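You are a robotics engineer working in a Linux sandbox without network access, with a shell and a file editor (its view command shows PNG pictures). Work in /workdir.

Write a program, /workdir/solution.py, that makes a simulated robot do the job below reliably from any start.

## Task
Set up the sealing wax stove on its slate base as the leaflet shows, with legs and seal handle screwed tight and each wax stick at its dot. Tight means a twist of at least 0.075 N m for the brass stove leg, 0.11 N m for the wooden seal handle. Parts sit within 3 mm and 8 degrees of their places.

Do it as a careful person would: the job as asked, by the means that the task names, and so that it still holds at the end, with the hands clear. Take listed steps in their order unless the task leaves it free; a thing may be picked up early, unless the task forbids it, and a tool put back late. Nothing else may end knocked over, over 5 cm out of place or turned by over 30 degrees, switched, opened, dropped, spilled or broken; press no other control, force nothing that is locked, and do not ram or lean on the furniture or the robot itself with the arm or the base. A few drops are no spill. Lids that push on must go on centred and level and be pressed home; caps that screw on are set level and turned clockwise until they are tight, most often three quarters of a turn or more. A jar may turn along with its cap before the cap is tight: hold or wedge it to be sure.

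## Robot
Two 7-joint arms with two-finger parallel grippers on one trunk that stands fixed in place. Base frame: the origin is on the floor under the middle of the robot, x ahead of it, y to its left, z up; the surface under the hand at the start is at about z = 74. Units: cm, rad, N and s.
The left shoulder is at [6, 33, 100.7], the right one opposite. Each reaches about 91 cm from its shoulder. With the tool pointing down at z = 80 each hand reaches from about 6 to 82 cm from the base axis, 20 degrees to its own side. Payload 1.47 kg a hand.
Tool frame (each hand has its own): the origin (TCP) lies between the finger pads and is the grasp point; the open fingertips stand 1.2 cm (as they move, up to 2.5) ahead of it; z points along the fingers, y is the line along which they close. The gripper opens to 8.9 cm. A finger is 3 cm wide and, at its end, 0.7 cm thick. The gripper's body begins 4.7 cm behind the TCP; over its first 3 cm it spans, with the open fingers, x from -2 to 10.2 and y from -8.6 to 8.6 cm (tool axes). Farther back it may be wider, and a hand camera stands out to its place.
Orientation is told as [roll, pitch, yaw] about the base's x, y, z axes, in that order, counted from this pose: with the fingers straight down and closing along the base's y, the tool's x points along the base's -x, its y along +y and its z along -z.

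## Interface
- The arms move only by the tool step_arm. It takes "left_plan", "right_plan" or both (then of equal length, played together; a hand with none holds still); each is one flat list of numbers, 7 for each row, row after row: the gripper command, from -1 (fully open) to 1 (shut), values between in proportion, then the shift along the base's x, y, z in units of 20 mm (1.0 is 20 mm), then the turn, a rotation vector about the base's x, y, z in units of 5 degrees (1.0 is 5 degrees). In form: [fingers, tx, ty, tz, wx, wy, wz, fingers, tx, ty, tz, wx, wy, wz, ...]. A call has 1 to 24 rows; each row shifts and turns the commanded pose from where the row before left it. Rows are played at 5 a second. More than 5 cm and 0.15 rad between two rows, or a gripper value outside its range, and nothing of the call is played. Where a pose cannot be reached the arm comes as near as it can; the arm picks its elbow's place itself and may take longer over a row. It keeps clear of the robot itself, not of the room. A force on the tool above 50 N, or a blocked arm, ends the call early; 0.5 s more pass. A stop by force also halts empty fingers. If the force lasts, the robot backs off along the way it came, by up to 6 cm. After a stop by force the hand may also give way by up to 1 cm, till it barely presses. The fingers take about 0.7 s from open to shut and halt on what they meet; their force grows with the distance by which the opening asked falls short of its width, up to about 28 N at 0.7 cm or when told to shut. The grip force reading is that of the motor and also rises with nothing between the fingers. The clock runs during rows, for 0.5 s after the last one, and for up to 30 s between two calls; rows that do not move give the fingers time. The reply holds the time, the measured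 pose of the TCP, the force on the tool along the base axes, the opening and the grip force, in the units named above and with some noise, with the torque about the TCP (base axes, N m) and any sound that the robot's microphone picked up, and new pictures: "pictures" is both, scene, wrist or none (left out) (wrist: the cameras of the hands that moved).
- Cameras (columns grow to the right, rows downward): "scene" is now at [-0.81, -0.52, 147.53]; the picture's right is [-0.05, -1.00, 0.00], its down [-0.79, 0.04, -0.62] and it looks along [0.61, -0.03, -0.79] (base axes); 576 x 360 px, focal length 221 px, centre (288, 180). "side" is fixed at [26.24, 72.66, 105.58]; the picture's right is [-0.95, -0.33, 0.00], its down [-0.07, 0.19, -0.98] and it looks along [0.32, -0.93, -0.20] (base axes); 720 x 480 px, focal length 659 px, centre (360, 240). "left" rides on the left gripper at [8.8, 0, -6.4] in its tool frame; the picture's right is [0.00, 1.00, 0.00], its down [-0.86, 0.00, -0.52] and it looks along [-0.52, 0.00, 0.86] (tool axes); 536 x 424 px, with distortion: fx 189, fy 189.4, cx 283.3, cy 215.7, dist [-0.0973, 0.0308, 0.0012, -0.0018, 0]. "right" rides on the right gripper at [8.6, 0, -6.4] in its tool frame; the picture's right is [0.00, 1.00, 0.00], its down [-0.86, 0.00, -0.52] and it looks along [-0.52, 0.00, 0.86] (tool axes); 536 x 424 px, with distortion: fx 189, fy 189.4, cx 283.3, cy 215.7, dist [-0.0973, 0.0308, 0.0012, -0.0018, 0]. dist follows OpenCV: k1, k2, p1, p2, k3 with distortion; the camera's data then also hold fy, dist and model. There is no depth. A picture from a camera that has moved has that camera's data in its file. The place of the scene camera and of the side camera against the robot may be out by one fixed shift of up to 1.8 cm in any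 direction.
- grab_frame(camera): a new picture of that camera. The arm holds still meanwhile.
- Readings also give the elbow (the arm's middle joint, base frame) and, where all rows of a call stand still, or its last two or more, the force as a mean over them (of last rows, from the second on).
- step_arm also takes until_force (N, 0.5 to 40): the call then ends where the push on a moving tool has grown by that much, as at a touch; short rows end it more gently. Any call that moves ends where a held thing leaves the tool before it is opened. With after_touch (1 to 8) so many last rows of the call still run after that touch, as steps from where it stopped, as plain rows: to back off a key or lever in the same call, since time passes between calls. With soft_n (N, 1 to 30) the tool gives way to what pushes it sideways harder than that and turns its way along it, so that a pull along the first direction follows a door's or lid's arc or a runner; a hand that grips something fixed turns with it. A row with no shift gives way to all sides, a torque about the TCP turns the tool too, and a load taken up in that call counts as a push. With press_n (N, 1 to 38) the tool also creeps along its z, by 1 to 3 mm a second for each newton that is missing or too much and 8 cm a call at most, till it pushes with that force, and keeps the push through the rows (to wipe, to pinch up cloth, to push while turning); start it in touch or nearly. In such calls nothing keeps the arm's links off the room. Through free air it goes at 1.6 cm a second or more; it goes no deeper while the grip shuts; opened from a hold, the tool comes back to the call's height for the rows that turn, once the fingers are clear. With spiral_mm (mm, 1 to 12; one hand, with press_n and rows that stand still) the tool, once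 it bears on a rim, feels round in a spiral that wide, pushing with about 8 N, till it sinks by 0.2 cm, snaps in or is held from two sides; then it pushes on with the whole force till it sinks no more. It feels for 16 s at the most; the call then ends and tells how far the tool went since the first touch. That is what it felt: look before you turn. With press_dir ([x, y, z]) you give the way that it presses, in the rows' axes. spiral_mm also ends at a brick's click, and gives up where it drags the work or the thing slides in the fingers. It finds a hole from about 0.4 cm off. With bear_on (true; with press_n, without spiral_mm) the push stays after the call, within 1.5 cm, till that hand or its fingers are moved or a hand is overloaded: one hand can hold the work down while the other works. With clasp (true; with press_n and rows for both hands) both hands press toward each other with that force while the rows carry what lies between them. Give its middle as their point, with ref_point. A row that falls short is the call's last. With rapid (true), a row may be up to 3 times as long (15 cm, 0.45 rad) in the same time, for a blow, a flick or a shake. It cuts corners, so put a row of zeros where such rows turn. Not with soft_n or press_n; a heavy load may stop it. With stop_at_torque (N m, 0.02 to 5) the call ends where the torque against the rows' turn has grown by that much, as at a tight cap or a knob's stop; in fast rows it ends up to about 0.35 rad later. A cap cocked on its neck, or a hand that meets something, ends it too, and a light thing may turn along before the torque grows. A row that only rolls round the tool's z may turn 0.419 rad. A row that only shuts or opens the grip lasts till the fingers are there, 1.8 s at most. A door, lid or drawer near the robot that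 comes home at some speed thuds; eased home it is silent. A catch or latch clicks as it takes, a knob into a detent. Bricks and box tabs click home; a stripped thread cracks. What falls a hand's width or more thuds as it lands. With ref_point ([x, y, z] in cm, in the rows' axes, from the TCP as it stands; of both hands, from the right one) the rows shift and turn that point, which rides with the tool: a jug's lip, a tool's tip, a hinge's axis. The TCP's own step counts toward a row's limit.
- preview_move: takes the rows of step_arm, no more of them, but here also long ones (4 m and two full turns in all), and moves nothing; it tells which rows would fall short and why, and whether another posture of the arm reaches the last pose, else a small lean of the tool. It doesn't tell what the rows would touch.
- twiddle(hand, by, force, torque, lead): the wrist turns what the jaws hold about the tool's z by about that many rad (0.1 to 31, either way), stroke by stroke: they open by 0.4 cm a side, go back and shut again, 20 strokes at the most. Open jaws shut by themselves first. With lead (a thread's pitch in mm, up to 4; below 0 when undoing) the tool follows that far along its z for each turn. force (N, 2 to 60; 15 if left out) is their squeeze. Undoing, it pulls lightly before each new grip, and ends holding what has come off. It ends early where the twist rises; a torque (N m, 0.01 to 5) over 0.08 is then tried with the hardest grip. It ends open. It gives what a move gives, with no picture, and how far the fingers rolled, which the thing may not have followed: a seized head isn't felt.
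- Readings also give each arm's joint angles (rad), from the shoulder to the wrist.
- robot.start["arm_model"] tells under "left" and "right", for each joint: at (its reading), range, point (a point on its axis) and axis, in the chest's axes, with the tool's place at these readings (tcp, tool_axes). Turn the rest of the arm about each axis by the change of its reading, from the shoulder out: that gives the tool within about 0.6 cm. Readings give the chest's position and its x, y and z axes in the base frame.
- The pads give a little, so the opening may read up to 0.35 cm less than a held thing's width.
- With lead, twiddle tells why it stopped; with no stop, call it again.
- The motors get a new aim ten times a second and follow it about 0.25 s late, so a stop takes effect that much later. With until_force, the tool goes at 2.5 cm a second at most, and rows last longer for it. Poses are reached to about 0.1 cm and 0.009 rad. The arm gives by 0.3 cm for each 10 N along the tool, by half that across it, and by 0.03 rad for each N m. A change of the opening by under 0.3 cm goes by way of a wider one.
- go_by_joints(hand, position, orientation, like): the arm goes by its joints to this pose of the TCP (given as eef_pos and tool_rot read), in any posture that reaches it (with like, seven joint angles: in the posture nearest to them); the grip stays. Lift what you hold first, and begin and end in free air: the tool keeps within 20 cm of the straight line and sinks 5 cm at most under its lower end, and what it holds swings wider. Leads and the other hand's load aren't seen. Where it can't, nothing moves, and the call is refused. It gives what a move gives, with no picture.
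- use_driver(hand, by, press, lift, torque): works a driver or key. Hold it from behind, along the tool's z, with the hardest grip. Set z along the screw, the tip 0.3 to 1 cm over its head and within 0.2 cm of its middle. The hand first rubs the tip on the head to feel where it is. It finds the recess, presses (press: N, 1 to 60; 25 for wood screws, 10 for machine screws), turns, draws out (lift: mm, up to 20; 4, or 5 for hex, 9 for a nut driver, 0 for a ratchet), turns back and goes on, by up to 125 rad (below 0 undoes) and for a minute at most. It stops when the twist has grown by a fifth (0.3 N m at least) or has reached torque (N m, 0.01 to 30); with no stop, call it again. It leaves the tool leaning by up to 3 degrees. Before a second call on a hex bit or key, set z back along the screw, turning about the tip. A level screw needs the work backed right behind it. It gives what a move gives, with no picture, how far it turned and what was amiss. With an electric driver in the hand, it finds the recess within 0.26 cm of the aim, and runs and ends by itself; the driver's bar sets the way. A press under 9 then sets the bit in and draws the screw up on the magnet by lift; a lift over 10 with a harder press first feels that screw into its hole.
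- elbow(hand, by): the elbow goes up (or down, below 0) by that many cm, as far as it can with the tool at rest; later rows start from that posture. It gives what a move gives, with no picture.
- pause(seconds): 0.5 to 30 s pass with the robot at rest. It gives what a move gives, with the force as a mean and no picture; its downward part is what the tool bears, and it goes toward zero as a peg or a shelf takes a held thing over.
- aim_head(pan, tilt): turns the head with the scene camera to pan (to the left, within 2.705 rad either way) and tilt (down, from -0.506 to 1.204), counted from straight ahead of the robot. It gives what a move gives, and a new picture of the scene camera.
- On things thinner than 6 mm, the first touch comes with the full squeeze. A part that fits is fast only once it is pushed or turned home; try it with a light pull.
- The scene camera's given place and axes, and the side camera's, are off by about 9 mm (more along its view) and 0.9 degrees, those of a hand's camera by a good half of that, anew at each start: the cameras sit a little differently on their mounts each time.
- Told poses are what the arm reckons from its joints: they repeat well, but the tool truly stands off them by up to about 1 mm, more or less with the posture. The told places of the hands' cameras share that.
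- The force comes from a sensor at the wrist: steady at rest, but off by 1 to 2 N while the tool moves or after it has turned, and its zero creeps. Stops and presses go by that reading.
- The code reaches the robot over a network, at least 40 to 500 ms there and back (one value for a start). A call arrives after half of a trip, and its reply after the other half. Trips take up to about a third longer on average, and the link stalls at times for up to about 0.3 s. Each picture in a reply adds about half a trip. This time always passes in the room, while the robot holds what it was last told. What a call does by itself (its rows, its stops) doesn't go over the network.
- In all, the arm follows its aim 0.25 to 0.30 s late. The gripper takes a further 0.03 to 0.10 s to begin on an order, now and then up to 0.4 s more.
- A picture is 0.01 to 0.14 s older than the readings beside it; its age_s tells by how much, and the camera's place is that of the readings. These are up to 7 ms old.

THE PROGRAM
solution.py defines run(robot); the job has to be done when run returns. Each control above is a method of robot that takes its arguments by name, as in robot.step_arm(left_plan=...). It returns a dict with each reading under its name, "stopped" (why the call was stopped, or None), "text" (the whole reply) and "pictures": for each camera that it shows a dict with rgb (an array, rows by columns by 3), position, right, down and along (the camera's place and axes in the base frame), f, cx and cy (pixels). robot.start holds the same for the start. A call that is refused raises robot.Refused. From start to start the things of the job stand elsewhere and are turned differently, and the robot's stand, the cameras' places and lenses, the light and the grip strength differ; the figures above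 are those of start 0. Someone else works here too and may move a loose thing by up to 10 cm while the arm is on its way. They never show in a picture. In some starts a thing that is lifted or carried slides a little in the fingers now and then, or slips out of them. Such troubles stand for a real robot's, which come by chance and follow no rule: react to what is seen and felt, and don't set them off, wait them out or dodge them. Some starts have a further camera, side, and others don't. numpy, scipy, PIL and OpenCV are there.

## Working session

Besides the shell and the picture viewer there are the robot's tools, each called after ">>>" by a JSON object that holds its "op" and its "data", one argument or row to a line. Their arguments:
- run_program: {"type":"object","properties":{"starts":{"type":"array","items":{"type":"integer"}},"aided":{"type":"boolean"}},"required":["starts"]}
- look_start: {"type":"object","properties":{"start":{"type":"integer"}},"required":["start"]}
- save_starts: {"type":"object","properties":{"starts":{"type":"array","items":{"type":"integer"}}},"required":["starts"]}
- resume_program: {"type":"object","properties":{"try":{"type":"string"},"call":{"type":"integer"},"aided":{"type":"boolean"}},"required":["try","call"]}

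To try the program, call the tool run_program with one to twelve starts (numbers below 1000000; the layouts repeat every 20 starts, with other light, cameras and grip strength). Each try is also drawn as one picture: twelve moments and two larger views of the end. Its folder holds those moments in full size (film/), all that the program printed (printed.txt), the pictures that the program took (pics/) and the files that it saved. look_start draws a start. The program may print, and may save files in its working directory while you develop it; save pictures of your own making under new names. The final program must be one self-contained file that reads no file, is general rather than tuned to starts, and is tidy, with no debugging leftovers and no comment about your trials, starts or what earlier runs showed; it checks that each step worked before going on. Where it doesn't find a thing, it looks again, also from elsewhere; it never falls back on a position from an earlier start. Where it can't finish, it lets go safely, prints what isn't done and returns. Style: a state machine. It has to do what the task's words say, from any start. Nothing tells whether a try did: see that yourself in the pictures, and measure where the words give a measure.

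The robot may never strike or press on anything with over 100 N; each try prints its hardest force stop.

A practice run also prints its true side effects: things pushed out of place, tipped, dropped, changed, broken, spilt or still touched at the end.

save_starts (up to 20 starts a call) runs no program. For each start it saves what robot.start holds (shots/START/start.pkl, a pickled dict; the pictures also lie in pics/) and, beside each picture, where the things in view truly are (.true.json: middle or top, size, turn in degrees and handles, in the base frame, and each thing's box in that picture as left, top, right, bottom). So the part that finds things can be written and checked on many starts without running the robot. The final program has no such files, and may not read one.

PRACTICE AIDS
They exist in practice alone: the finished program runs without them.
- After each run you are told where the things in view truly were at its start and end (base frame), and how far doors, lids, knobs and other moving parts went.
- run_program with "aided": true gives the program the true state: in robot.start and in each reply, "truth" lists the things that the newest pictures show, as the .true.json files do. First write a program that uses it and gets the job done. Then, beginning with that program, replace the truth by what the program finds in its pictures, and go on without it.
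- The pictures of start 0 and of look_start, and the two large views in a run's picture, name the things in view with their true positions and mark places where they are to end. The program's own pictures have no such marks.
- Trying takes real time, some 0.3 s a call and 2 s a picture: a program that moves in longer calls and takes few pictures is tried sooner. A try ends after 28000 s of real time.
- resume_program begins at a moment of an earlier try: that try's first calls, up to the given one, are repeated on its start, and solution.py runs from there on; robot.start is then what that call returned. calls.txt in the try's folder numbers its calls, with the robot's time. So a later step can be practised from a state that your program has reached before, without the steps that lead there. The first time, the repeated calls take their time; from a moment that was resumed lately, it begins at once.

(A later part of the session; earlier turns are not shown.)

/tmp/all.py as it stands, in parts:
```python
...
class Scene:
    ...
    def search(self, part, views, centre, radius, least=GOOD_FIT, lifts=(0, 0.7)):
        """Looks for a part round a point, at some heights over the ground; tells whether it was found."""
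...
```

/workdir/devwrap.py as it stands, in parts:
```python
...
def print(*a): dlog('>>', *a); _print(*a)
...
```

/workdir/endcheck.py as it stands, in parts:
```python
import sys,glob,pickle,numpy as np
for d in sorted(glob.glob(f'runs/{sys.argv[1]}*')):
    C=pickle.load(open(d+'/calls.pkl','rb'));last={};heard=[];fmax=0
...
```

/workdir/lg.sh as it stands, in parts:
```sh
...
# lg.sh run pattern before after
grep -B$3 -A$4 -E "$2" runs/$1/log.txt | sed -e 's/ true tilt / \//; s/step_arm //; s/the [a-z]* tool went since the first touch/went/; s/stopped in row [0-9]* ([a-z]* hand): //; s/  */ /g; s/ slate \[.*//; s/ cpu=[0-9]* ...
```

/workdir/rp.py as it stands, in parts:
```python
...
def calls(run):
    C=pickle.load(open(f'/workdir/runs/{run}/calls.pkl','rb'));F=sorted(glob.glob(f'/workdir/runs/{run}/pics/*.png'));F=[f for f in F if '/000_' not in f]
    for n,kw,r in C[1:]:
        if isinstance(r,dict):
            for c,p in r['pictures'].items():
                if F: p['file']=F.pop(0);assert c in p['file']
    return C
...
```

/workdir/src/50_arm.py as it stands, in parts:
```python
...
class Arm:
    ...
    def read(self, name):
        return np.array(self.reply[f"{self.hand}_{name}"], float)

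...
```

```bash
cd /workdir && cat > sp.py <<'EOF'
import glob,pickle,numpy as np,re,os
for d in sorted(glob.glob('runs/01[1-6]*')):
    if not os.path.exists(d+'/log.txt'): continue
    C=pickle.load(open(d+'/calls.pkl','rb'));last={}
    for i,(n,k,r) in enumerate(C):
        if isinstance(r,dict) and r.get('truth') and r.get('pictures'):
            tr=r['truth']
            for t in (tr['things'] if isinstance(tr,dict) else tr): last[t['name']]=t
    try:
        S=np.array(last['slate stove base']['centre']); off=(np.array(last['melting spoon']['centre'])-S)[:2].round(2)
    except KeyError: continue
    L=open(d+'/log.txt').read().split('\n')
    idx=[i for i,l in enumerate(L) if ' seat melting' in l]
    if not idx: continue
    i=idx[-1]
    hold=next((l for l in L[i:i+12] if 'hold:' in l),'')
    plan=next((l for l in L[i::-1] if '  plan' in l),'')
    seated=[re.search(r'off seat (\[.*?\])',l).group(1) for l in L[i:] if 'seated melting' in l]
    m=re.search(r'err (\[.*?\]) true tilt (\d+)',hold); p=re.search(r'(left|right).*lean (\S+) slant (\S+).*twist \S+>(\S+)',plan)
    print(d[5:],off,'hold err',m and m.groups(),p and p.groups(),seated[:2])
EOF
python3 sp.py
```

```text
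011_start1 [0.  6.8] hold err ('[-0.05 -0.11  0.11]', '5') ('right', '17', '14', '-1.1') ['[0.01 0.17 0.17]', '[-0.    0.11  0.16]']
011_start10 [0.1 6.8] hold err ('[-0.04 -0.09  0.17]', '2') ('right', '0', '5', '2.0') ['[0.07 0.04 0.12]', '[0.05 0.05 0.15]']
011_start11 [0.  6.6] hold err ('[-0.03  0.    0.1 ]', '1') ('left', '15', '16', '0.9') ['[-0.01 -0.11  0.17]', '[-0.02 -0.08  0.16]']
011_start3 [0.  6.7] hold err ('[-0.01 -0.05  0.11]', '1') ('left', '0', '5', '1.0') ['[ 0.02 -0.04  0.11]', '[ 0.04 -0.05  0.13]']
011_start5 [0.1 6.6] hold err ('[-0.01 -0.05  0.02]', '1') ('left', '8', '32', '1.1') ['[ 0.01 -0.08  0.13]', '[ 0.01 -0.09  0.11]']
011_start6 [0.  6.6] hold err ('[-0.04 -0.08  0.08]', '5') ('left', '15', '11', '0.9') ['[ 0.03 -0.05  0.14]', '[ 0.01 -0.03  0.11]']
012_start0 [0.  6.6] hold err ('[ 0.04 -0.07 -0.61]', '179') ('left', '15', '4', '0.9') ['[ 0.03 -0.07  0.07]', '[ 0.02 -0.06  0.11]']
012_start13 [0.  6.5] hold err ('[ 0.1  -0.08  0.07]', '5') ('left', '26', '24', '-1.9') ['[ 0.01 -0.08  0.12]', '[ 0.02 -0.15  0.16]']
012_start14 [0.  6.6] hold err ('[ 0.03 -0.07 -0.55]', '179') ('left', '15', '17', '-1.9') ['[-0.03 -0.09  0.04]', '[-0.05 -0.09  0.16]']
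012_start15 [-0.1  6.8] hold err ('[ 0.05 -0.16  0.01]', '5') ('right', '8', '13', '-1.0') ['[-0.11  0.06  0.07]', '[-0.09  0.06  0.09]']
012_start16 [0.1 6.6] hold err ('[-0.01 -0.04  0.09]', '1') ('right', '0', '5', '2.1') ['[ 0.08 -0.06  0.08]', '[ 0.07 -0.13  0.16]']
012_start18 [0.1 6.6] hold err ('[-0.04 -0.06  0.02]', '3') ('left', '0', '31', '1.1') ['[ 0.09 -0.11  0.16]', '[ 0.08 -0.1   0.12]']
012_start19 [0.  6.6] hold err ('[-0.01 -0.05  0.15]', '1') ('right', '0', '5', '2.2') ['[ 0.   -0.06  0.07]', '[ 0.01 -0.07  0.13]']
012_start4 [-0.1  6.6] hold err ('[ 0.07 -0.03  0.11]', '3') ('right', '17', '13', '-0.9') ['[-0.14 -0.03  0.08]', '[-0.14 -0.03  0.11]']
012_start42 [0.  6.7] hold err ('[-0.1  -0.17  0.07]', '9') ('right', '0', '10', '2.1') ['[0.04 0.01 0.19]', '[ 0.04 -0.01  0.18]']
012_start47 [0.  6.8] hold err ('[ 0.09 -0.12  0.1 ]', '1') ('left', '8', '9', '-2.0') ['[0.03 0.07 0.14]', '[-0.01  0.05  0.12]']
014_start21 [0.2 6.7] hold err ('[-0.06 -0.03  0.1 ]', '1') ('left', '8', '7', '0.8') ['[ 0.16 -0.06  0.16]', '[ 0.16 -0.05  0.16]']
014_start23 [0.  6.8] hold err ('[-0.04 -0.17  0.15]', '3') ('right', '22', '17', '-0.9') ['[0.06 0.1  0.18]', '[0.04 0.08 0.16]']
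014_start25 [0.  6.7] hold err ('[-0.02 -0.02  0.11]', '1') ('left', '8', '32', '1.1') ['[-0.    0.02  0.04]', '[-0.05  0.03  0.06]']
014_start29 [0.1 6.5] hold err ('[-0.03 -0.11  0.07]', '1') ('left', '0', '5', '1.0') ['[ 0.07 -0.14  0.11]']
014_start34 [0.  6.6] hold err ('[-0.02 -0.06  0.16]', '2') ('left', '15', '17', '1.1') ['[ 0.01 -0.07  0.13]']
014_start38 [0.1 6.7] hold err ('[ 0.08 -0.1   0.16]', '3') ('left', '0', '31', '1.1') ['[ 0.1  -0.07  0.1 ]', '[0.17 0.02 0.17]']
015_start29 [0.1 6.7] hold err ('[-0.07 -0.11  0.12]', '1') ('left', '0', '5', '-2.2') ['[0.1  0.02 0.1 ]']
015_start30 [0.  6.6] hold err ('[-0.   -0.07  0.04]', '5') ('right', '0', '3', '2.0') ['[ 0.01 -0.08  0.13]', '[-0.   -0.09  0.18]']
015_start34 [0.  6.7] hold err ('[-0.05 -0.1   0.1 ]', '1') ('left', '15', '16', '1.1') ['[ 0.03 -0.07  0.1 ]', '[ 0.03 -0.07  0.1 ]']
015_start41 [0.  6.7] hold err ('[ 0.15 -0.16  0.04]', '1') ('right', '0', '5', '-1.1') ['[-0.12  0.04  0.1 ]', '[-0.08 -0.01  0.19]']
015_start43 [0.1 6.7] hold err ('[ 0.01 -0.08  0.04]', '1') ('right', '8', '3', '-0.9') ['[0.1  0.07 0.13]', '[0.09 0.02 0.15]']
015_start44 [0.1 6.7] hold err ('[ 0.05 -0.04  0.1 ]', '1') ('right', '0', '5', '2.3') ['[0.12 0.04 0.15]', '[0.12 0.03 0.19]']
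015_start45 [-0.1  6.6] hold err ('[0.08 0.01 0.01]', '1') ('left', '21', '29', '-2.2') ['[-0.08  0.01  0.16]', '[-0.08  0.01  0.16]']
015_start48 [0.  6.7] hold err ('[-0.02 -0.34 -0.13]', '0') ('left', '0', '5', '-1.9') ['[-0.   -0.01  0.1 ]', '[-0.   -0.01  0.1 ]']
015_start49 [0.1 6.7] hold err ('[-0.08 -0.05  0.14]', '1') ('left', '0', '5', '1.0') ['[-0.02 -0.03  0.1 ]', '[-0.02 -0.06  0.11]']
015_start51 [0.  6.7] hold err ('[ 0.03 -0.17  0.09]', '2') ('left', '15', '16', '0.9') ['[ 0.03 -0.05  0.15]', '[ 0.02 -0.03  0.18]']
015_start52 [-0.1  6.8] hold err ('[ 0.14 -0.1  -0.06]', '1') ('right', '8', '3', '-0.9') ['[-0.08  0.09  0.17]', '[-0.03  0.1   0.11]']
016_start29 [0.1 6.5] hold err ('[-0.1  -0.07  0.15]', '2') ('left', '0', '5', '1.0') ['[ 0.12 -0.15  0.18]', '[ 0.07 -0.15  0.12]']
016_start53 [-0.1  6.7] hold err ('[ 0.15 -0.12 -0.03]', '4') ('left', '26', '24', '-1.9') ['[-0.02  0.07  0.17]', '[-0.03  0.03  0.2 ]']
016_start55 [0.1 6.8] hold err ('[ 0.   -0.05  0.11]', '1') ('right', '0', '5', '-1.0') ['[0.06 0.12 0.13]', '[0.05 0.09 0.15]']
016_start56 [0.  6.6] hold err ('[ 0.03 -0.03  0.11]', '0') ('right', '0', '5', '2.1') ['[ 0.03 -0.06  0.13]', '[ 0.04 -0.07  0.18]']
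016_start57 [0.  6.8] hold err ('[ 0.11 -0.15  0.19]', '2') ('right', '8', '13', '-0.8') ['[-0.04  0.09  0.12]', '[-0.03  0.06  0.17]']
016_start58 [0.1 6.7] hold err ('[-0.01 -0.01  0.19]', '2') ('left', '0', '31', '1.1') ['[0.09 0.02 0.16]', '[0.08 0.01 0.14]']
016_start59 [-0.1  6.7] hold err ('[ 0.01 -0.04  0.08]', '2') ('right', '0', '5', '2.2') ['[-0.15 -0.13 -0.07]', '[-0.11 -0.07  0.07]']
016_start60 [0.1 6.6] hold err ('[-0.02 -0.03  0.03]', '1') ('left', '17', '15', '0.9') ['[ 0.04 -0.16  0.14]', '[ 0.05 -0.15  0.09]']
016_start62 [0.  6.7] hold err ('[-0.05 -0.1   0.1 ]', '3') ('right', '15', '17', '2.0') ['[0.03 0.04 0.08]', '[0.03 0.03 0.13]']
016_start67 [0.  6.6] hold err ('[-0.07 -0.07  0.04]', '1') ('left', '0', '5', '1.1') ['[ 0.02 -0.16  0.03]', '[ 0.02 -0.16  0.03]']
016_start70 [0.2 6.6] hold err ('[ 0.03 -0.02  0.02]', '8') ('right', '0', '5', '2.0') ['[ 0.1  -0.01  0.09]', '[ 0.13 -0.04  0.15]']
016_start71 [0.1 6.7] hold err ('[-0.07 -0.01  0.09]', '1') ('left', '8', '13', '1.0') ['[ 0.07 -0.03  0.12]', '[ 0.05 -0.05  0.13]']
```

>>> {"op": "run_program", "data": {
  "starts": [3140,27181,16182,141424,57726,66029,230250,483611,87652,602213,44414,918275]
}}

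```text
start 3140: the program ran to its end; ended at 1020 s after 369 calls; force stops 0; side effects: none; picture: runs/022_start3140/film.png
truly, at the start (base frame, cm): unlit tea light middle [73.1, 20.6, 74.7], turned -86.0 degrees; copper trivet middle [41.9, 11.6, 75.1], turned -141.0 degrees; melting spoon middle [44.8, -11.9, 75.3], turned -110.0 degrees; square brass seal middle [51.3, -22.4, 76.4], turned -81.0 degrees; red wax stick middle [63.2, -30.0, 78.8], turned -90.0 degrees; green wax stick middle [63.2, -37.0, 78.8], turned -90.0 degrees; brass stove leg middle [65.7, 5.5, 78.0], turned -90.0 degrees; brass stove leg middle [65.7, 10.5, 78.0], turned -90.0 degrees; brass stove leg middle [65.7, 15.5, 78.0], turned -90.0 degrees; wooden seal handle middle [53.8, -36.2, 78.4], turned -172.0 degrees; wax stove board middle [57.2, -12.0, 75.3], turned -90.0 degrees; slate stove base middle [62.7, -12.0, 79.4], turned -90.0 degrees
truly, at the end (base frame, cm): unlit tea light middle [62.7, -9.1, 77.3], turned -116.0 degrees; copper trivet middle [62.7, -9.9, 82.7], turned -90.0 degrees; melting spoon middle [62.7, -5.2, 83.1], turned -89.0 degrees; square brass seal middle [62.7, -17.6, 77.6], turned -88.0 degrees; red wax stick middle [65.8, -23.0, 79.4], turned -88.0 degrees; green wax stick middle [59.8, -23.0, 79.4], turned -91.0 degrees; brass stove leg middle [65.6, -7.3, 80.0], turned -144.0 degrees; brass stove leg middle [59.7, -7.4, 80.0], turned -105.0 degrees; brass stove leg middle [62.7, -12.4, 80.0], turned -105.0 degrees; wooden seal handle middle [62.7, -17.6, 81.5], turned -151.0 degrees
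Setback: stopped in row 1 (left hand): the held thing left the tool; the commanded pose is now the measured one.
The other hand could not get round to look: the right hand fell short.
The stove is set up.

start 27181: the program ran to its end; ended at 811 s after 301 calls; force stops 0; side effects: none; picture: runs/022_start27181/film.png
truly, at the start (base frame, cm): unlit tea light middle [37.8, 2.0, 75.8], turned 168.0 degrees; copper trivet middle [38.2, 18.4, 74.6], turned -27.0 degrees; melting spoon middle [54.9, -45.6, 75.3], turned 101.0 degrees; square brass seal middle [26.0, -37.2, 75.3], turned 33.0 degrees; red wax stick middle [48.2, -35.0, 78.8], turned -90.0 degrees; green wax stick middle [48.2, -42.0, 78.8], turned -90.0 degrees; brass stove leg middle [50.7, 0.5, 78.0], turned -90.0 degrees; brass stove leg middle [50.7, 5.5, 78.0], turned -90.0 degrees; brass stove leg middle [50.7, 10.5, 78.0], turned -90.0 degrees; wooden seal handle middle [39.2, -46.8, 78.4], turned -144.0 degrees; slate stove base middle [47.7, -17.0, 79.4], turned -90.0 degrees; wax stove board middle [42.2, -17.0, 75.3], turned -90.0 degrees; wax stove leaflet middle [69.2, -17.0, 87.3], turned -90.0 degrees
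truly, at the end (base frame, cm): unlit tea light middle [47.8, -14.1, 77.3], turned 166.0 degrees; copper trivet middle [47.7, -15.1, 82.7], turned -90.0 degrees; melting spoon middle [47.7, -10.3, 83.1], turned -91.0 degrees; square brass seal middle [47.7, -22.8, 77.6], turned 1.0 degrees; red wax stick middle [50.7, -28.2, 79.4], turned -89.0 degrees; green wax stick middle [44.7, -28.1, 79.4], turned -90.0 degrees; brass stove leg middle [50.6, -12.5, 80.0], turned -105.0 degrees; brass stove leg middle [44.7, -12.5, 80.0], turned -105.0 degrees; brass stove leg middle [47.7, -17.6, 80.0], turned -119.0 degrees; wooden seal handle middle [47.7, -22.8, 81.5], turned -106.0 degrees
The stove is set up.

start 16182: the program ran to its end; ended at 823 s after 299 calls; force stops 0; side effects: none; picture: runs/022_start16182/film.png
truly, at the start (base frame, cm): unlit tea light middle [40.4, 10.8, 75.8], turned 47.0 degrees; copper trivet middle [42.3, -1.1, 75.7], turned -37.0 degrees; melting spoon middle [55.7, -44.4, 75.1], turned -141.0 degrees; square brass seal middle [39.8, -26.5, 76.4], turned -30.0 degrees; red wax stick middle [58.2, -30.0, 78.8], turned -90.0 degrees; green wax stick middle [58.2, -37.0, 78.8], turned -90.0 degrees; brass stove leg middle [60.7, 5.5, 78.0], turned -90.0 degrees; brass stove leg middle [60.7, 10.5, 78.0], turned -90.0 degrees; brass stove leg middle [60.7, 15.5, 78.0], turned -90.0 degrees; wooden seal handle middle [42.6, -34.5, 78.4], turned 121.0 degrees; wax stove board middle [52.2, -12.0, 75.3], turned -90.0 degrees; slate stove base middle [57.7, -12.0, 79.4], turned -90.0 degrees; wax stove leaflet middle [79.2, -12.0, 87.3], turned -90.0 degrees
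truly, at the end (base frame, cm): unlit tea light middle [57.7, -9.2, 77.3], turned 47.0 degrees; copper trivet middle [58.5, -8.7, 82.7], turned 30.0 degrees; melting spoon middle [57.8, -5.2, 83.1], turned -90.0 degrees; square brass seal middle [57.7, -17.8, 77.6], turned 2.0 degrees; red wax stick middle [60.7, -23.2, 79.4], turned -90.0 degrees; green wax stick middle [54.7, -23.1, 79.4], turned -90.0 degrees; brass stove leg middle [60.6, -7.4, 80.0], turned -105.0 degrees; brass stove leg middle [54.7, -7.5, 80.0], turned -105.0 degrees; brass stove leg middle [57.7, -12.6, 80.0], turned -120.0 degrees; wooden seal handle middle [57.7, -17.8, 81.5], turned 138.0 degrees
The stove is set up.

start 141424: the program ran to its end; ended at 747 s after 315 calls; force stops 0; side effects: none; picture: runs/022_start141424/film.png
truly, at the start (base frame, cm): unlit tea light middle [32.6, -6.7, 74.7], turned -76.0 degrees; copper trivet middle [49.1, 18.9, 75.7], turned -26.0 degrees; melting spoon middle [59.3, -29.1, 75.6], turned 97.0 degrees; square brass seal middle [40.0, -15.0, 76.4], turned -107.0 degrees; red wax stick middle [53.2, -20.0, 78.8], turned -90.0 degrees; green wax stick middle [53.2, -27.0, 78.8], turned -90.0 degrees; brass stove leg middle [55.7, 15.5, 78.0], turned -90.0 degrees; brass stove leg middle [55.7, 20.5, 78.0], turned -90.0 degrees; brass stove leg middle [55.7, 25.5, 78.0], turned -90.0 degrees; wooden seal handle middle [36.3, -26.7, 78.4], turned -49.0 degrees; wax stove board middle [47.2, -2.0, 75.3], turned -90.0 degrees; slate stove base middle [52.7, -2.0, 79.4], turned -90.0 degrees
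truly, at the end (base frame, cm): unlit tea light middle [52.7, 0.7, 77.3], turned -108.0 degrees; copper trivet middle [52.7, -0.1, 82.7], turned -90.0 degrees; melting spoon middle [52.6, 4.6, 83.1], turned -90.0 degrees; square brass seal middle [52.6, -7.8, 77.6], turned -89.0 degrees; red wax stick middle [55.6, -13.2, 79.4], turned -90.0 degrees; green wax stick middle [49.7, -13.2, 79.4], turned -90.0 degrees; brass stove leg middle [55.6, 2.5, 80.0], turned -116.0 degrees; brass stove leg middle [52.7, -2.6, 80.0], turned -117.0 degrees; brass stove leg middle [49.7, 2.5, 80.0], turned -112.0 degrees; wooden seal handle middle [52.6, -7.8, 81.5], turned -30.0 degrees
Setback: stopped in row 3 (right hand): the held thing left the tool; the commanded pose is now the measured one.
The stove is set up.

start 57726: the program ran to its end; ended at 796 s after 301 calls; force stops 0; side effects: none; picture: runs/022_start57726/film.png
truly, at the start (base frame, cm): unlit tea light middle [45.4, 24.7, 75.5], turned 42.0 degrees; copper trivet middle [60.3, 29.6, 74.6], turned 27.0 degrees; melting spoon middle [32.6, -8.2, 75.1], turned -124.0 degrees; square brass seal middle [47.5, -30.3, 76.4], turned -22.0 degrees; red wax stick middle [53.2, -25.0, 78.8], turned -90.0 degrees; green wax stick middle [53.2, -32.0, 78.8], turned -90.0 degrees; brass stove leg middle [55.7, 10.5, 78.0], turned -90.0 degrees; brass stove leg middle [55.7, 15.5, 78.0], turned -90.0 degrees; brass stove leg middle [55.7, 20.5, 78.0], turned -90.0 degrees; wooden seal handle middle [42.9, -36.6, 78.4], turned -21.0 degrees; wax stove board middle [47.2, -7.0, 75.3], turned -90.0 degrees; slate stove base middle [52.7, -7.0, 79.4], turned -90.0 degrees; wax stove leaflet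 middle [74.2, -7.0, 87.3], turned -90.0 degrees
truly, at the end (base frame, cm): unlit tea light middle [52.7, -4.1, 77.3], turned -14.0 degrees; copper trivet middle [53.4, -3.8, 82.7], turned 30.0 degrees; melting spoon middle [52.8, -0.3, 83.1], turned -90.0 degrees; square brass seal middle [52.7, -12.8, 77.6], turned -88.0 degrees; red wax stick middle [55.7, -18.2, 79.4], turned -90.0 degrees; green wax stick middle [49.7, -18.2, 79.4], turned -90.0 degrees; brass stove leg middle [55.6, -2.5, 80.0], turned -102.0 degrees; brass stove leg middle [49.8, -2.5, 80.0], turned -102.0 degrees; brass stove leg middle [52.7, -7.6, 80.0], turned -117.0 degrees; wooden seal handle middle [52.7, -12.8, 81.5], turned 11.0 degrees
The stove is set up.

start 66029: the program ran to its end; ended at 799 s after 318 calls; force stops 0; side effects: none; picture: runs/022_start66029/film.png
truly, at the start (base frame, cm): unlit tea light middle [61.4, 18.6, 75.3], turned 17.0 degrees; copper trivet middle [58.4, 29.1, 74.6], turned -13.0 degrees; melting spoon middle [40.2, 7.3, 75.7], turned 89.0 degrees; square brass seal middle [32.5, -22.6, 75.3], turned 131.0 degrees; red wax stick middle [53.2, -25.0, 78.8], turned -90.0 degrees; green wax stick middle [53.2, -32.0, 78.8], turned -90.0 degrees; brass stove leg middle [55.7, 10.5, 78.0], turned -90.0 degrees; brass stove leg middle [55.7, 15.5, 78.0], turned -90.0 degrees; brass stove leg middle [55.7, 20.5, 78.0], turned -90.0 degrees; wooden seal handle middle [49.5, -28.9, 78.4], turned -80.0 degrees; wax stove board middle [47.2, -7.0, 75.3], turned -90.0 degrees; slate stove base middle [52.7, -7.0, 79.4], turned -90.0 degrees
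truly, at the end (base frame, cm): unlit tea light middle [52.6, -4.2, 77.3], turned -14.0 degrees; copper trivet middle [52.7, -5.0, 82.7], turned -91.0 degrees; melting spoon middle [52.7, -0.4, 83.1], turned -90.0 degrees; square brass seal middle [52.7, -12.8, 77.6], turned -178.0 degrees; red wax stick middle [55.7, -18.2, 79.4], turned -90.0 degrees; green wax stick middle [49.7, -18.2, 79.4], turned -88.0 degrees; brass stove leg middle [55.7, -2.5, 80.0], turned -98.0 degrees; brass stove leg middle [49.8, -2.5, 80.0], turned -105.0 degrees; brass stove leg middle [52.7, -7.6, 80.0], turned -112.0 degrees; wooden seal handle middle [52.7, -12.8, 81.5], turned -63.0 degrees
The tea light has moved, or the hand's shade hides it; looking again.
The stove is set up.

start 230250: the program ran to its end; ended at 854 s after 340 calls; force stops 0; side effects: none; picture: runs/022_start230250/film.png
truly, at the start (base frame, cm): unlit tea light middle [38.3, 8.6, 75.4], turned -178.0 degrees; copper trivet middle [46.7, 8.3, 75.7], turned -123.0 degrees; melting spoon middle [47.8, -29.5, 75.7], turned -99.0 degrees; square brass seal middle [46.5, -38.7, 76.4], turned -130.0 degrees; red wax stick middle [58.2, -35.0, 78.8], turned -90.0 degrees; green wax stick middle [58.2, -42.0, 78.8], turned -90.0 degrees; brass stove leg middle [60.7, 0.5, 78.0], turned -90.0 degrees; brass stove leg middle [60.7, 5.5, 78.0], turned -90.0 degrees; brass stove leg middle [60.7, 10.5, 78.0], turned -90.0 degrees; wooden seal handle middle [49.6, -46.8, 78.4], turned 125.0 degrees; wax stove board middle [52.2, -17.0, 75.3], turned -90.0 degrees; slate stove base middle [57.7, -17.0, 79.4], turned -90.0 degrees; wax stove leaflet middle [79.2, -17.0, 87.3],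 turned -90.0 degrees
truly, at the end (base frame, cm): unlit tea light middle [57.6, -14.2, 77.3], turned -177.0 degrees; copper trivet middle [57.7, -15.0, 82.7], turned -90.0 degrees; melting spoon middle [57.8, -10.4, 83.1], turned -90.0 degrees; square brass seal middle [57.7, -22.8, 77.6], turned -88.0 degrees; red wax stick middle [60.7, -28.2, 79.4], turned -91.0 degrees; green wax stick middle [54.6, -28.3, 79.4], turned -90.0 degrees; brass stove leg middle [60.7, -12.5, 80.0], turned -104.0 degrees; brass stove leg middle [57.7, -17.6, 80.0], turned -102.0 degrees; brass stove leg middle [54.8, -12.5, 80.0], turned -102.0 degrees; wooden seal handle middle [57.7, -22.8, 81.5], turned 158.0 degrees
The tea light has moved, or the hand's shade hides it; looking again.
The stove is set up.

start 483611: the program ran to its end; ended at 842 s after 343 calls; force stops 0; side effects: none; picture: runs/022_start483611/film.png
truly, at the start (base frame, cm): unlit tea light middle [41.8, -2.0, 74.7], turned -46.0 degrees; copper trivet middle [68.8, 18.3, 74.6], turned -163.0 degrees; melting spoon middle [49.8, -14.9, 75.7], turned -16.0 degrees; square brass seal middle [43.2, -39.4, 75.7], turned -3.0 degrees; red wax stick middle [63.2, -35.0, 78.8], turned -90.0 degrees; green wax stick middle [63.2, -42.0, 78.8], turned -90.0 degrees; brass stove leg middle [65.7, 0.5, 78.0], turned -90.0 degrees; brass stove leg middle [65.7, 5.5, 78.0], turned -90.0 degrees; brass stove leg middle [65.7, 10.5, 78.0], turned -90.0 degrees; wooden seal handle middle [48.4, -45.2, 78.4], turned -121.0 degrees; wax stove board middle [57.2, -17.0, 75.3], turned -90.0 degrees; slate stove base middle [62.7, -17.0, 79.4], turned -90.0 degrees
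truly, at the end (base frame, cm): unlit tea light middle [62.7, -14.2, 77.3], turned 13.0 degrees; copper trivet middle [61.9, -13.8, 82.7], turned 151.0 degrees; melting spoon middle [62.8, -10.3, 83.1], turned -90.0 degrees; square brass seal middle [62.7, -22.8, 77.6], turned 92.0 degrees; red wax stick middle [65.7, -28.1, 79.4], turned -91.0 degrees; green wax stick middle [59.7, -28.2, 79.4], turned -89.0 degrees; brass stove leg middle [65.6, -12.5, 80.0], turned -105.0 degrees; brass stove leg middle [62.7, -17.6, 80.0], turned -102.0 degrees; brass stove leg middle [59.7, -12.5, 80.0], turned -107.0 degrees; wooden seal handle middle [62.7, -22.8, 81.5], turned -86.0 degrees
The seal is not where it was; looking over the table.
The stove is set up.

start 87652: the program ran to its end; ended at 875 s after 350 calls; force stops 0; side effects: none; picture: runs/022_start87652/film.png
truly, at the start (base frame, cm): unlit tea light middle [48.5, 14.8, 75.8], turned -21.0 degrees; copper trivet middle [56.6, 36.8, 75.1], turned 142.0 degrees; melting spoon middle [46.7, -28.5, 74.7], turned 164.0 degrees; square brass seal middle [53.2, -17.6, 76.4], turned -152.0 degrees; red wax stick middle [63.2, -15.0, 78.8], turned -90.0 degrees; green wax stick middle [63.2, -22.0, 78.8], turned -90.0 degrees; brass stove leg middle [65.7, 20.5, 78.0], turned -90.0 degrees; brass stove leg middle [65.7, 25.5, 78.0], turned -90.0 degrees; brass stove leg middle [65.7, 30.5, 78.0], turned -90.0 degrees; wooden seal handle middle [56.6, -24.7, 78.4], turned -88.0 degrees; wax stove board middle [57.2, 3.0, 75.3], turned -90.0 degrees; slate stove base middle [62.7, 3.0, 79.4], turned -90.0 degrees
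truly, at the end (base frame, cm): unlit tea light middle [62.8, 5.8, 77.3], turned -22.0 degrees; copper trivet middle [62.0, 6.3, 82.7], turned 150.0 degrees; melting spoon middle [62.8, 9.7, 83.1], turned -90.0 degrees; square brass seal middle [62.7, -2.8, 77.6], turned -179.0 degrees; red wax stick middle [65.7, -8.1, 79.4], turned -88.0 degrees; green wax stick middle [59.7, -8.2, 79.4], turned -90.0 degrees; brass stove leg middle [65.7, 7.5, 80.0], turned -104.0 degrees; brass stove leg middle [62.7, 2.4, 80.0], turned -102.0 degrees; brass stove leg middle [59.8, 7.5, 80.0], turned -116.0 degrees; wooden seal handle middle [62.7, -2.8, 81.5], turned -68.0 degrees
Setback: the stove leg did not come up with the fingers.
The stove is set up.

start 602213: the program ran to its end; ended at 784 s after 294 calls; force stops 0; side effects: none; picture: runs/022_start602213/film.png
truly, at the start (base frame, cm): unlit tea light middle [57.9, 23.4, 75.8], turned -77.0 degrees; copper trivet middle [60.7, 33.8, 75.8], turned -63.0 degrees; melting spoon middle [48.9, -7.6, 75.0], turned 99.0 degrees; square brass seal middle [56.2, -12.4, 76.4], turned 78.0 degrees; red wax stick middle [68.2, -15.0, 78.8], turned -90.0 degrees; green wax stick middle [68.2, -22.0, 78.8], turned -90.0 degrees; brass stove leg middle [70.7, 20.5, 78.0], turned -90.0 degrees; brass stove leg middle [70.7, 25.5, 78.0], turned -90.0 degrees; brass stove leg middle [70.7, 30.5, 78.0], turned -90.0 degrees; wooden seal handle middle [59.0, -27.2, 78.4], turned 95.0 degrees; wax stove board middle [62.2, 3.0, 75.3], turned -90.0 degrees; slate stove base middle [67.7, 3.0, 79.4], turned -90.0 degrees
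truly, at the end (base frame, cm): unlit tea light middle [67.7, 5.8, 77.3], turned -92.0 degrees; copper trivet middle [67.7, 5.0, 82.7], turned -89.0 degrees; melting spoon middle [67.7, 9.7, 83.1], turned -90.0 degrees; square brass seal middle [67.6, -2.7, 77.6], turned 91.0 degrees; red wax stick middle [70.6, -8.1, 79.4], turned -90.0 degrees; green wax stick middle [64.6, -8.1, 79.4], turned -89.0 degrees; brass stove leg middle [70.6, 7.6, 80.0], turned -105.0 degrees; brass stove leg middle [67.6, 2.5, 80.0], turned -97.0 degrees; brass stove leg middle [64.7, 7.6, 80.0], turned -105.0 degrees; wooden seal handle middle [67.6, -2.7, 81.5], turned 111.0 degrees
The stove is set up.

start 44414: the program ran to its end; ended at 757 s after 292 calls; force stops 0; side effects: none; picture: runs/022_start44414/film.png
truly, at the start (base frame, cm): unlit tea light middle [53.7, 17.7, 75.8], turned 38.0 degrees; copper trivet middle [42.9, 24.7, 75.7], turned 74.0 degrees; melting spoon middle [38.7, 1.3, 75.3], turned 28.0 degrees; square brass seal middle [47.5, -17.1, 76.4], turned 132.0 degrees; red wax stick middle [58.2, -20.0, 78.8], turned -90.0 degrees; green wax stick middle [58.2, -27.0, 78.8], turned -90.0 degrees; brass stove leg middle [60.7, 15.5, 78.0], turned -90.0 degrees; brass stove leg middle [60.7, 20.5, 78.0], turned -90.0 degrees; brass stove leg middle [60.7, 25.5, 78.0], turned -90.0 degrees; wooden seal handle middle [49.0, -23.3, 78.4], turned -9.0 degrees; wax stove board middle [52.2, -2.0, 75.3], turned -90.0 degrees; slate stove base middle [57.7, -2.0, 79.4], turned -90.0 degrees; wax stove leaflet middle [79.2, -2.0, 87.3], turned -90.0 degrees
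truly, at the end (base frame, cm): unlit tea light middle [57.6, 0.8, 77.3], turned 22.0 degrees; copper trivet middle [58.5, 1.3, 82.7], turned 30.0 degrees; melting spoon middle [57.7, 4.7, 83.1], turned -91.0 degrees; square brass seal middle [57.7, -7.8, 77.6], turned 92.0 degrees; red wax stick middle [60.7, -13.1, 79.4], turned -88.0 degrees; green wax stick middle [54.7, -13.1, 79.4], turned -90.0 degrees; brass stove leg middle [60.6, 2.5, 80.0], turned -100.0 degrees; brass stove leg middle [54.7, 2.5, 80.0], turned -99.0 degrees; brass stove leg middle [57.7, -2.6, 80.0], turned -113.0 degrees; wooden seal handle middle [57.7, -7.8, 81.5], turned 10.0 degrees
The stove is set up.

start 918275: the program ran to its end; ended at 858 s after 308 calls; force stops 0; side effects: none; picture: runs/022_start918275/film.png
truly, at the start (base frame, cm): unlit tea light middle [38.1, -14.2, 75.3], turned -103.0 degrees; copper trivet middle [50.7, 13.3, 75.7], turned 16.0 degrees; melting spoon middle [52.9, -33.9, 75.7], turned 95.0 degrees; square brass seal middle [45.8, -20.4, 76.4], turned -3.0 degrees; red wax stick middle [58.2, -25.0, 78.8], turned -90.0 degrees; green wax stick middle [58.2, -32.0, 78.8], turned -90.0 degrees; brass stove leg middle [60.7, 10.5, 78.0], turned -90.0 degrees; brass stove leg middle [60.7, 15.5, 78.0], turned -90.0 degrees; brass stove leg middle [60.7, 20.5, 78.0], turned -90.0 degrees; wooden seal handle middle [36.2, -28.3, 77.3], turned 101.0 degrees; wax stove board middle [52.2, -7.0, 75.3], turned -90.0 degrees; slate stove base middle [57.7, -7.0, 79.4], turned -90.0 degrees
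truly, at the end (base frame, cm): unlit tea light middle [57.7, -4.2, 77.3], turned -118.0 degrees; copper trivet middle [58.5, -3.8, 82.7], turned 30.0 degrees; melting spoon middle [57.7, -0.3, 83.1], turned -90.0 degrees; square brass seal middle [57.7, -12.8, 77.6], turned 0.0 degrees; red wax stick middle [60.7, -18.2, 79.4], turned -92.0 degrees; green wax stick middle [54.7, -18.2, 79.4], turned -89.0 degrees; brass stove leg middle [60.6, -2.5, 80.0], turned -104.0 degrees; brass stove leg middle [54.7, -2.5, 80.0], turned -104.0 degrees; brass stove leg middle [57.7, -7.6, 80.0], turned -120.0 degrees; wooden seal handle middle [57.7, -12.8, 81.5], turned 122.0 degrees
The seal has moved, or the hand's shade hides it; looking again.
The stove is set up.
```

```bash
cd /workdir
cat > endsheet.py <<'EOF'
import glob,sys,cv2,numpy as np
tiles=[]
for d in sorted(glob.glob(f'runs/{sys.argv[1]}*')):
    fs=sorted(glob.glob(d+'/pics/*.png'))
    im=cv2.imread(fs[-1]); h,w=im.shape[:2]
    im=cv2.resize(im[70:310,130:430],(450,360),interpolation=cv2.INTER_CUBIC)
    cv2.putText(im,d.split('start')[1],(5,22),0,0.7,(0,0,255),2); tiles.append(im)
cv2.imwrite('v/ends.jpg',np.vstack([np.hstack(tiles[i:i+4]) for i in range(0,12,4)]))
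EOF
python3 endsheet.py 022; awk '{print $4}' runs/022_start3140/calls.txt | sort | uniq -c; sed -n 1,5p runs/022_start3140/calls.txt
```

```text
      1 aim_head
     77 go_by_joints
     77 grab_frame
    207 step_arm
      7 twiddle
1 0.9 s step_arm
2 4.3 s go_by_joints
3 5.4 s step_arm
4 9.0 s go_by_joints
5 10.5 s aim_head
```

View /workdir/v/ends.jpg

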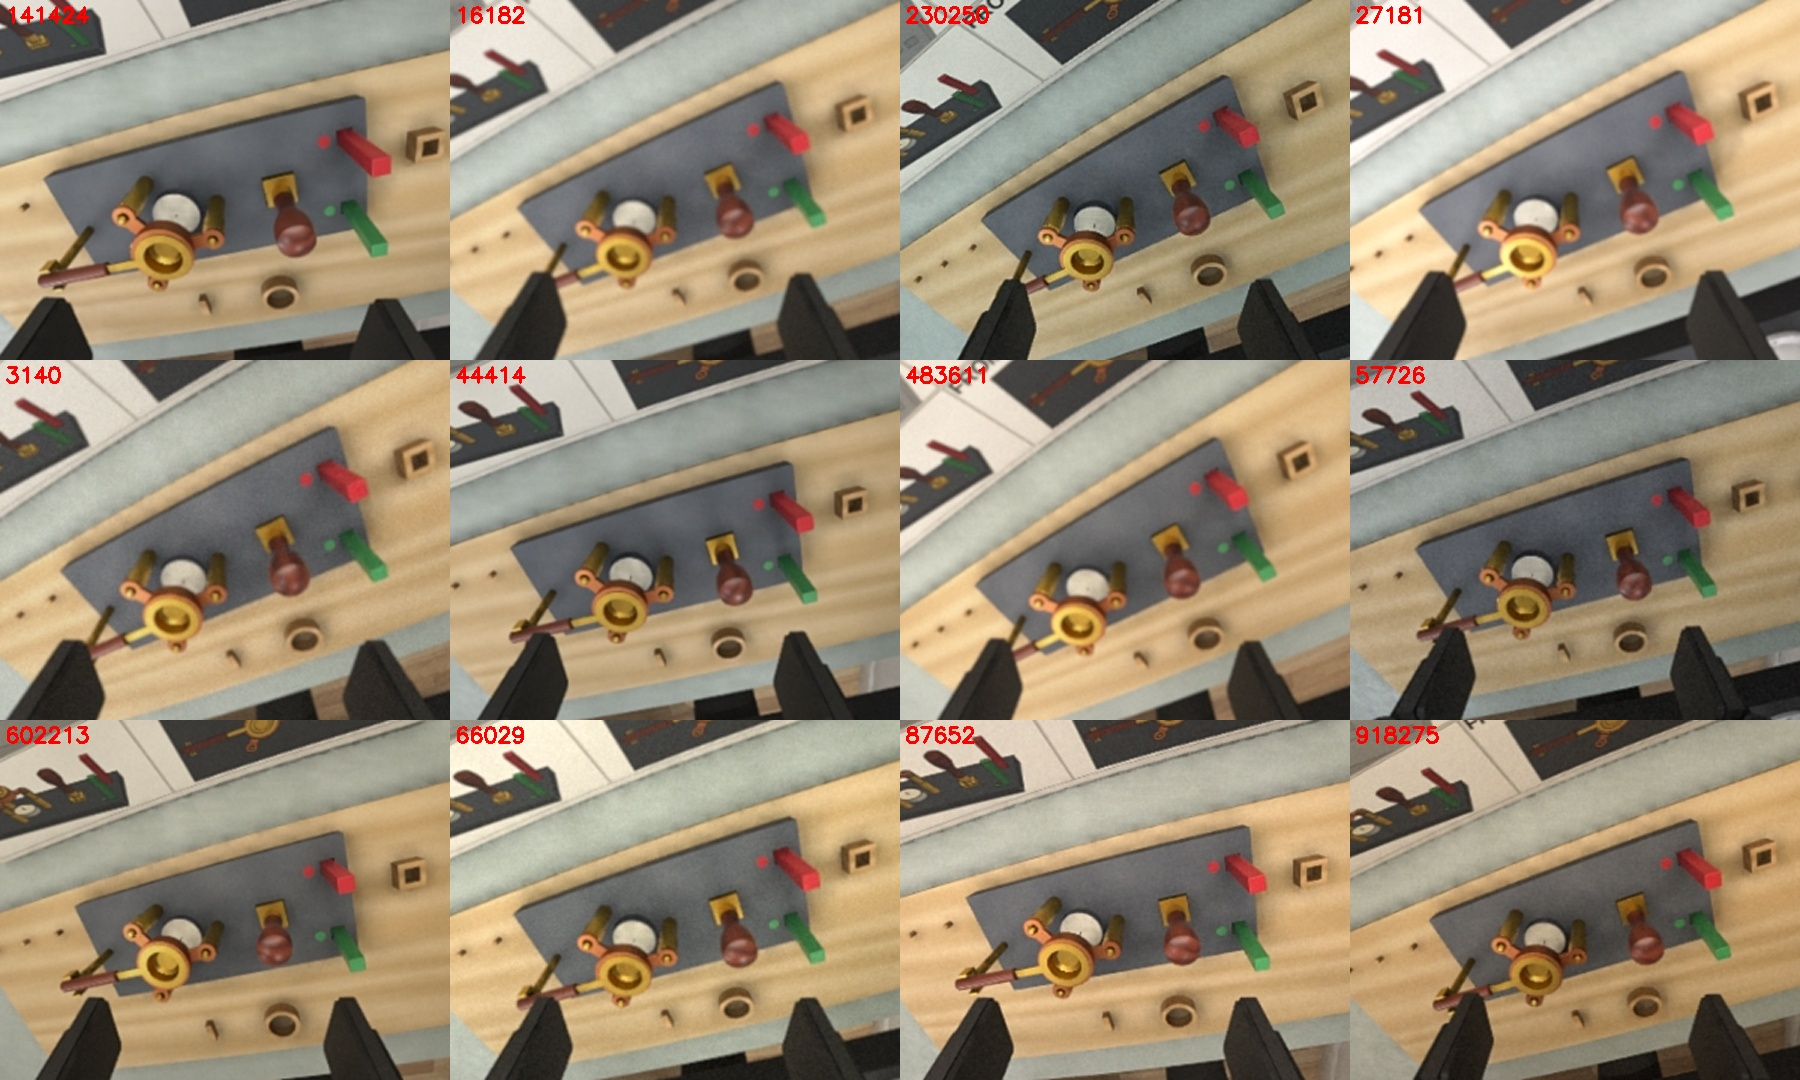

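View /workdir/runs/022_start3140/film.png

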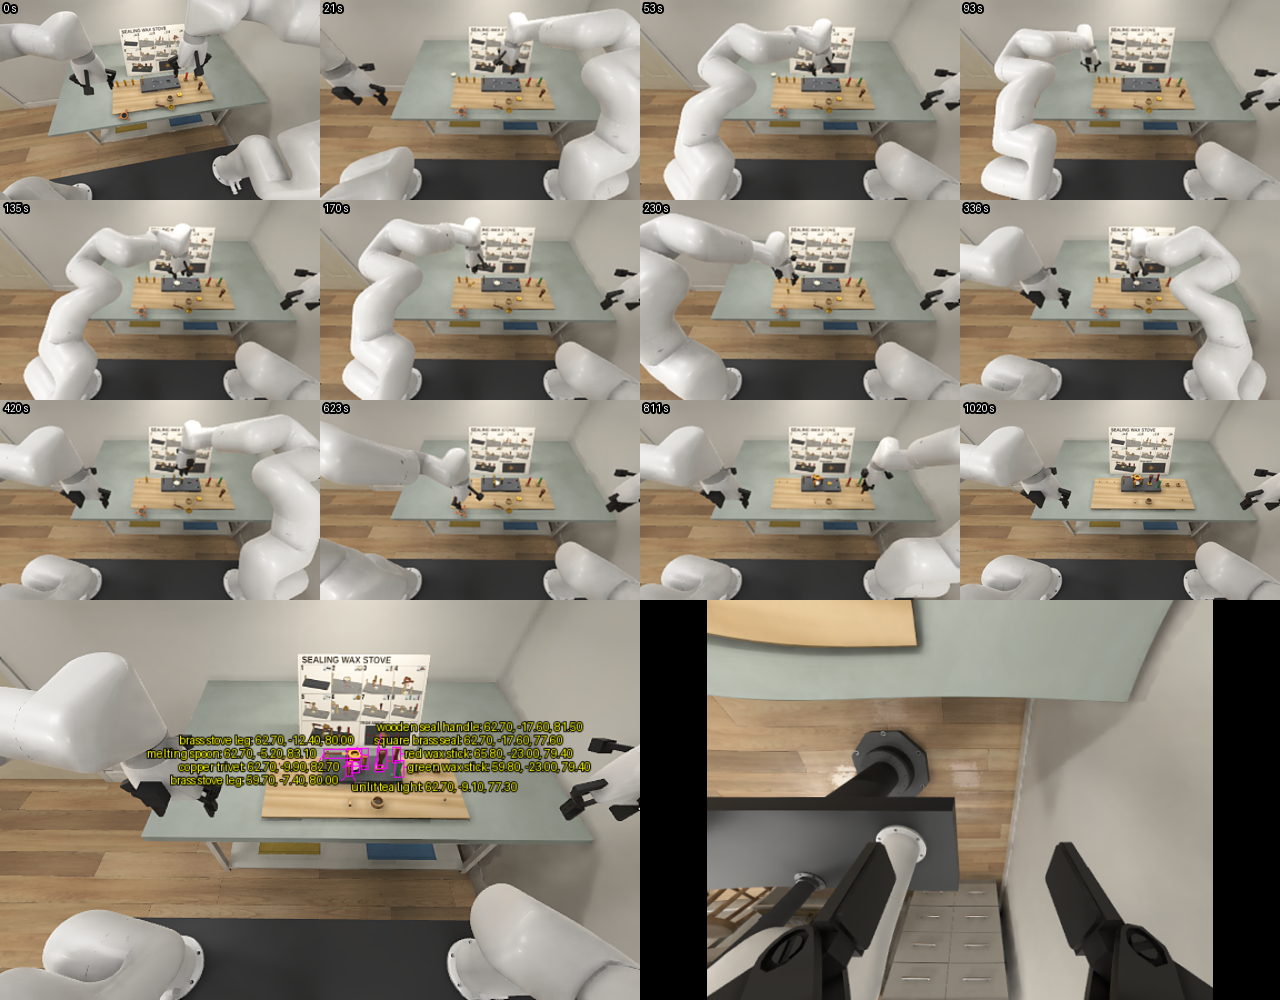

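```bash
cd /workdir && md5sum solution.py runs/022_start3140/solution.py runs/017_start100/solution.py && grep -n -i -E "open\(|pickle|truth|imwrite|np\.load|debug|TODO|trial" solution.py; grep -n "^import\|^from" solution.py; cat runs/017*/printed.txt runs/021*/printed.txt runs/022*/printed.txt | sed 's/row [0-9]* ([a-z]* hand)/row/' | sort | uniq -c
```

```text
9e3b90e0026c3a05305784d8b6c898fe  solution.py
9e3b90e0026c3a05305784d8b6c898fe  runs/022_start3140/solution.py
9e3b90e0026c3a05305784d8b6c898fe  runs/017_start100/solution.py
7:import itertools
8:from collections import namedtuple
9:from dataclasses import dataclass
11:import cv2
12:import numpy as np
13:from numpy.linalg import inv, norm
14:from scipy.ndimage import gaussian_filter1d, maximum_filter1d
15:from scipy.spatial import cKDTree
16:from scipy.spatial.transform import Rotation
      5 Setback: stopped in row: the held thing left the tool; the commanded pose is now the measured one.
      1 Setback: the stove leg did not come up with the fingers.
      1 Setback: the stove leg has slipped in the fingers.
      1 The melting spoon has moved, or the hand's shade hides it; looking again.
      1 The other hand could not get round to look: the right hand fell short.
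      2 The seal has moved, or the hand's shade hides it; looking again.
      1 The seal is not where it was; looking over the table.
     36 The stove is set up.
      2 The tea light did not go in.
      6 The tea light has moved, or the hand's shade hides it; looking again.
```

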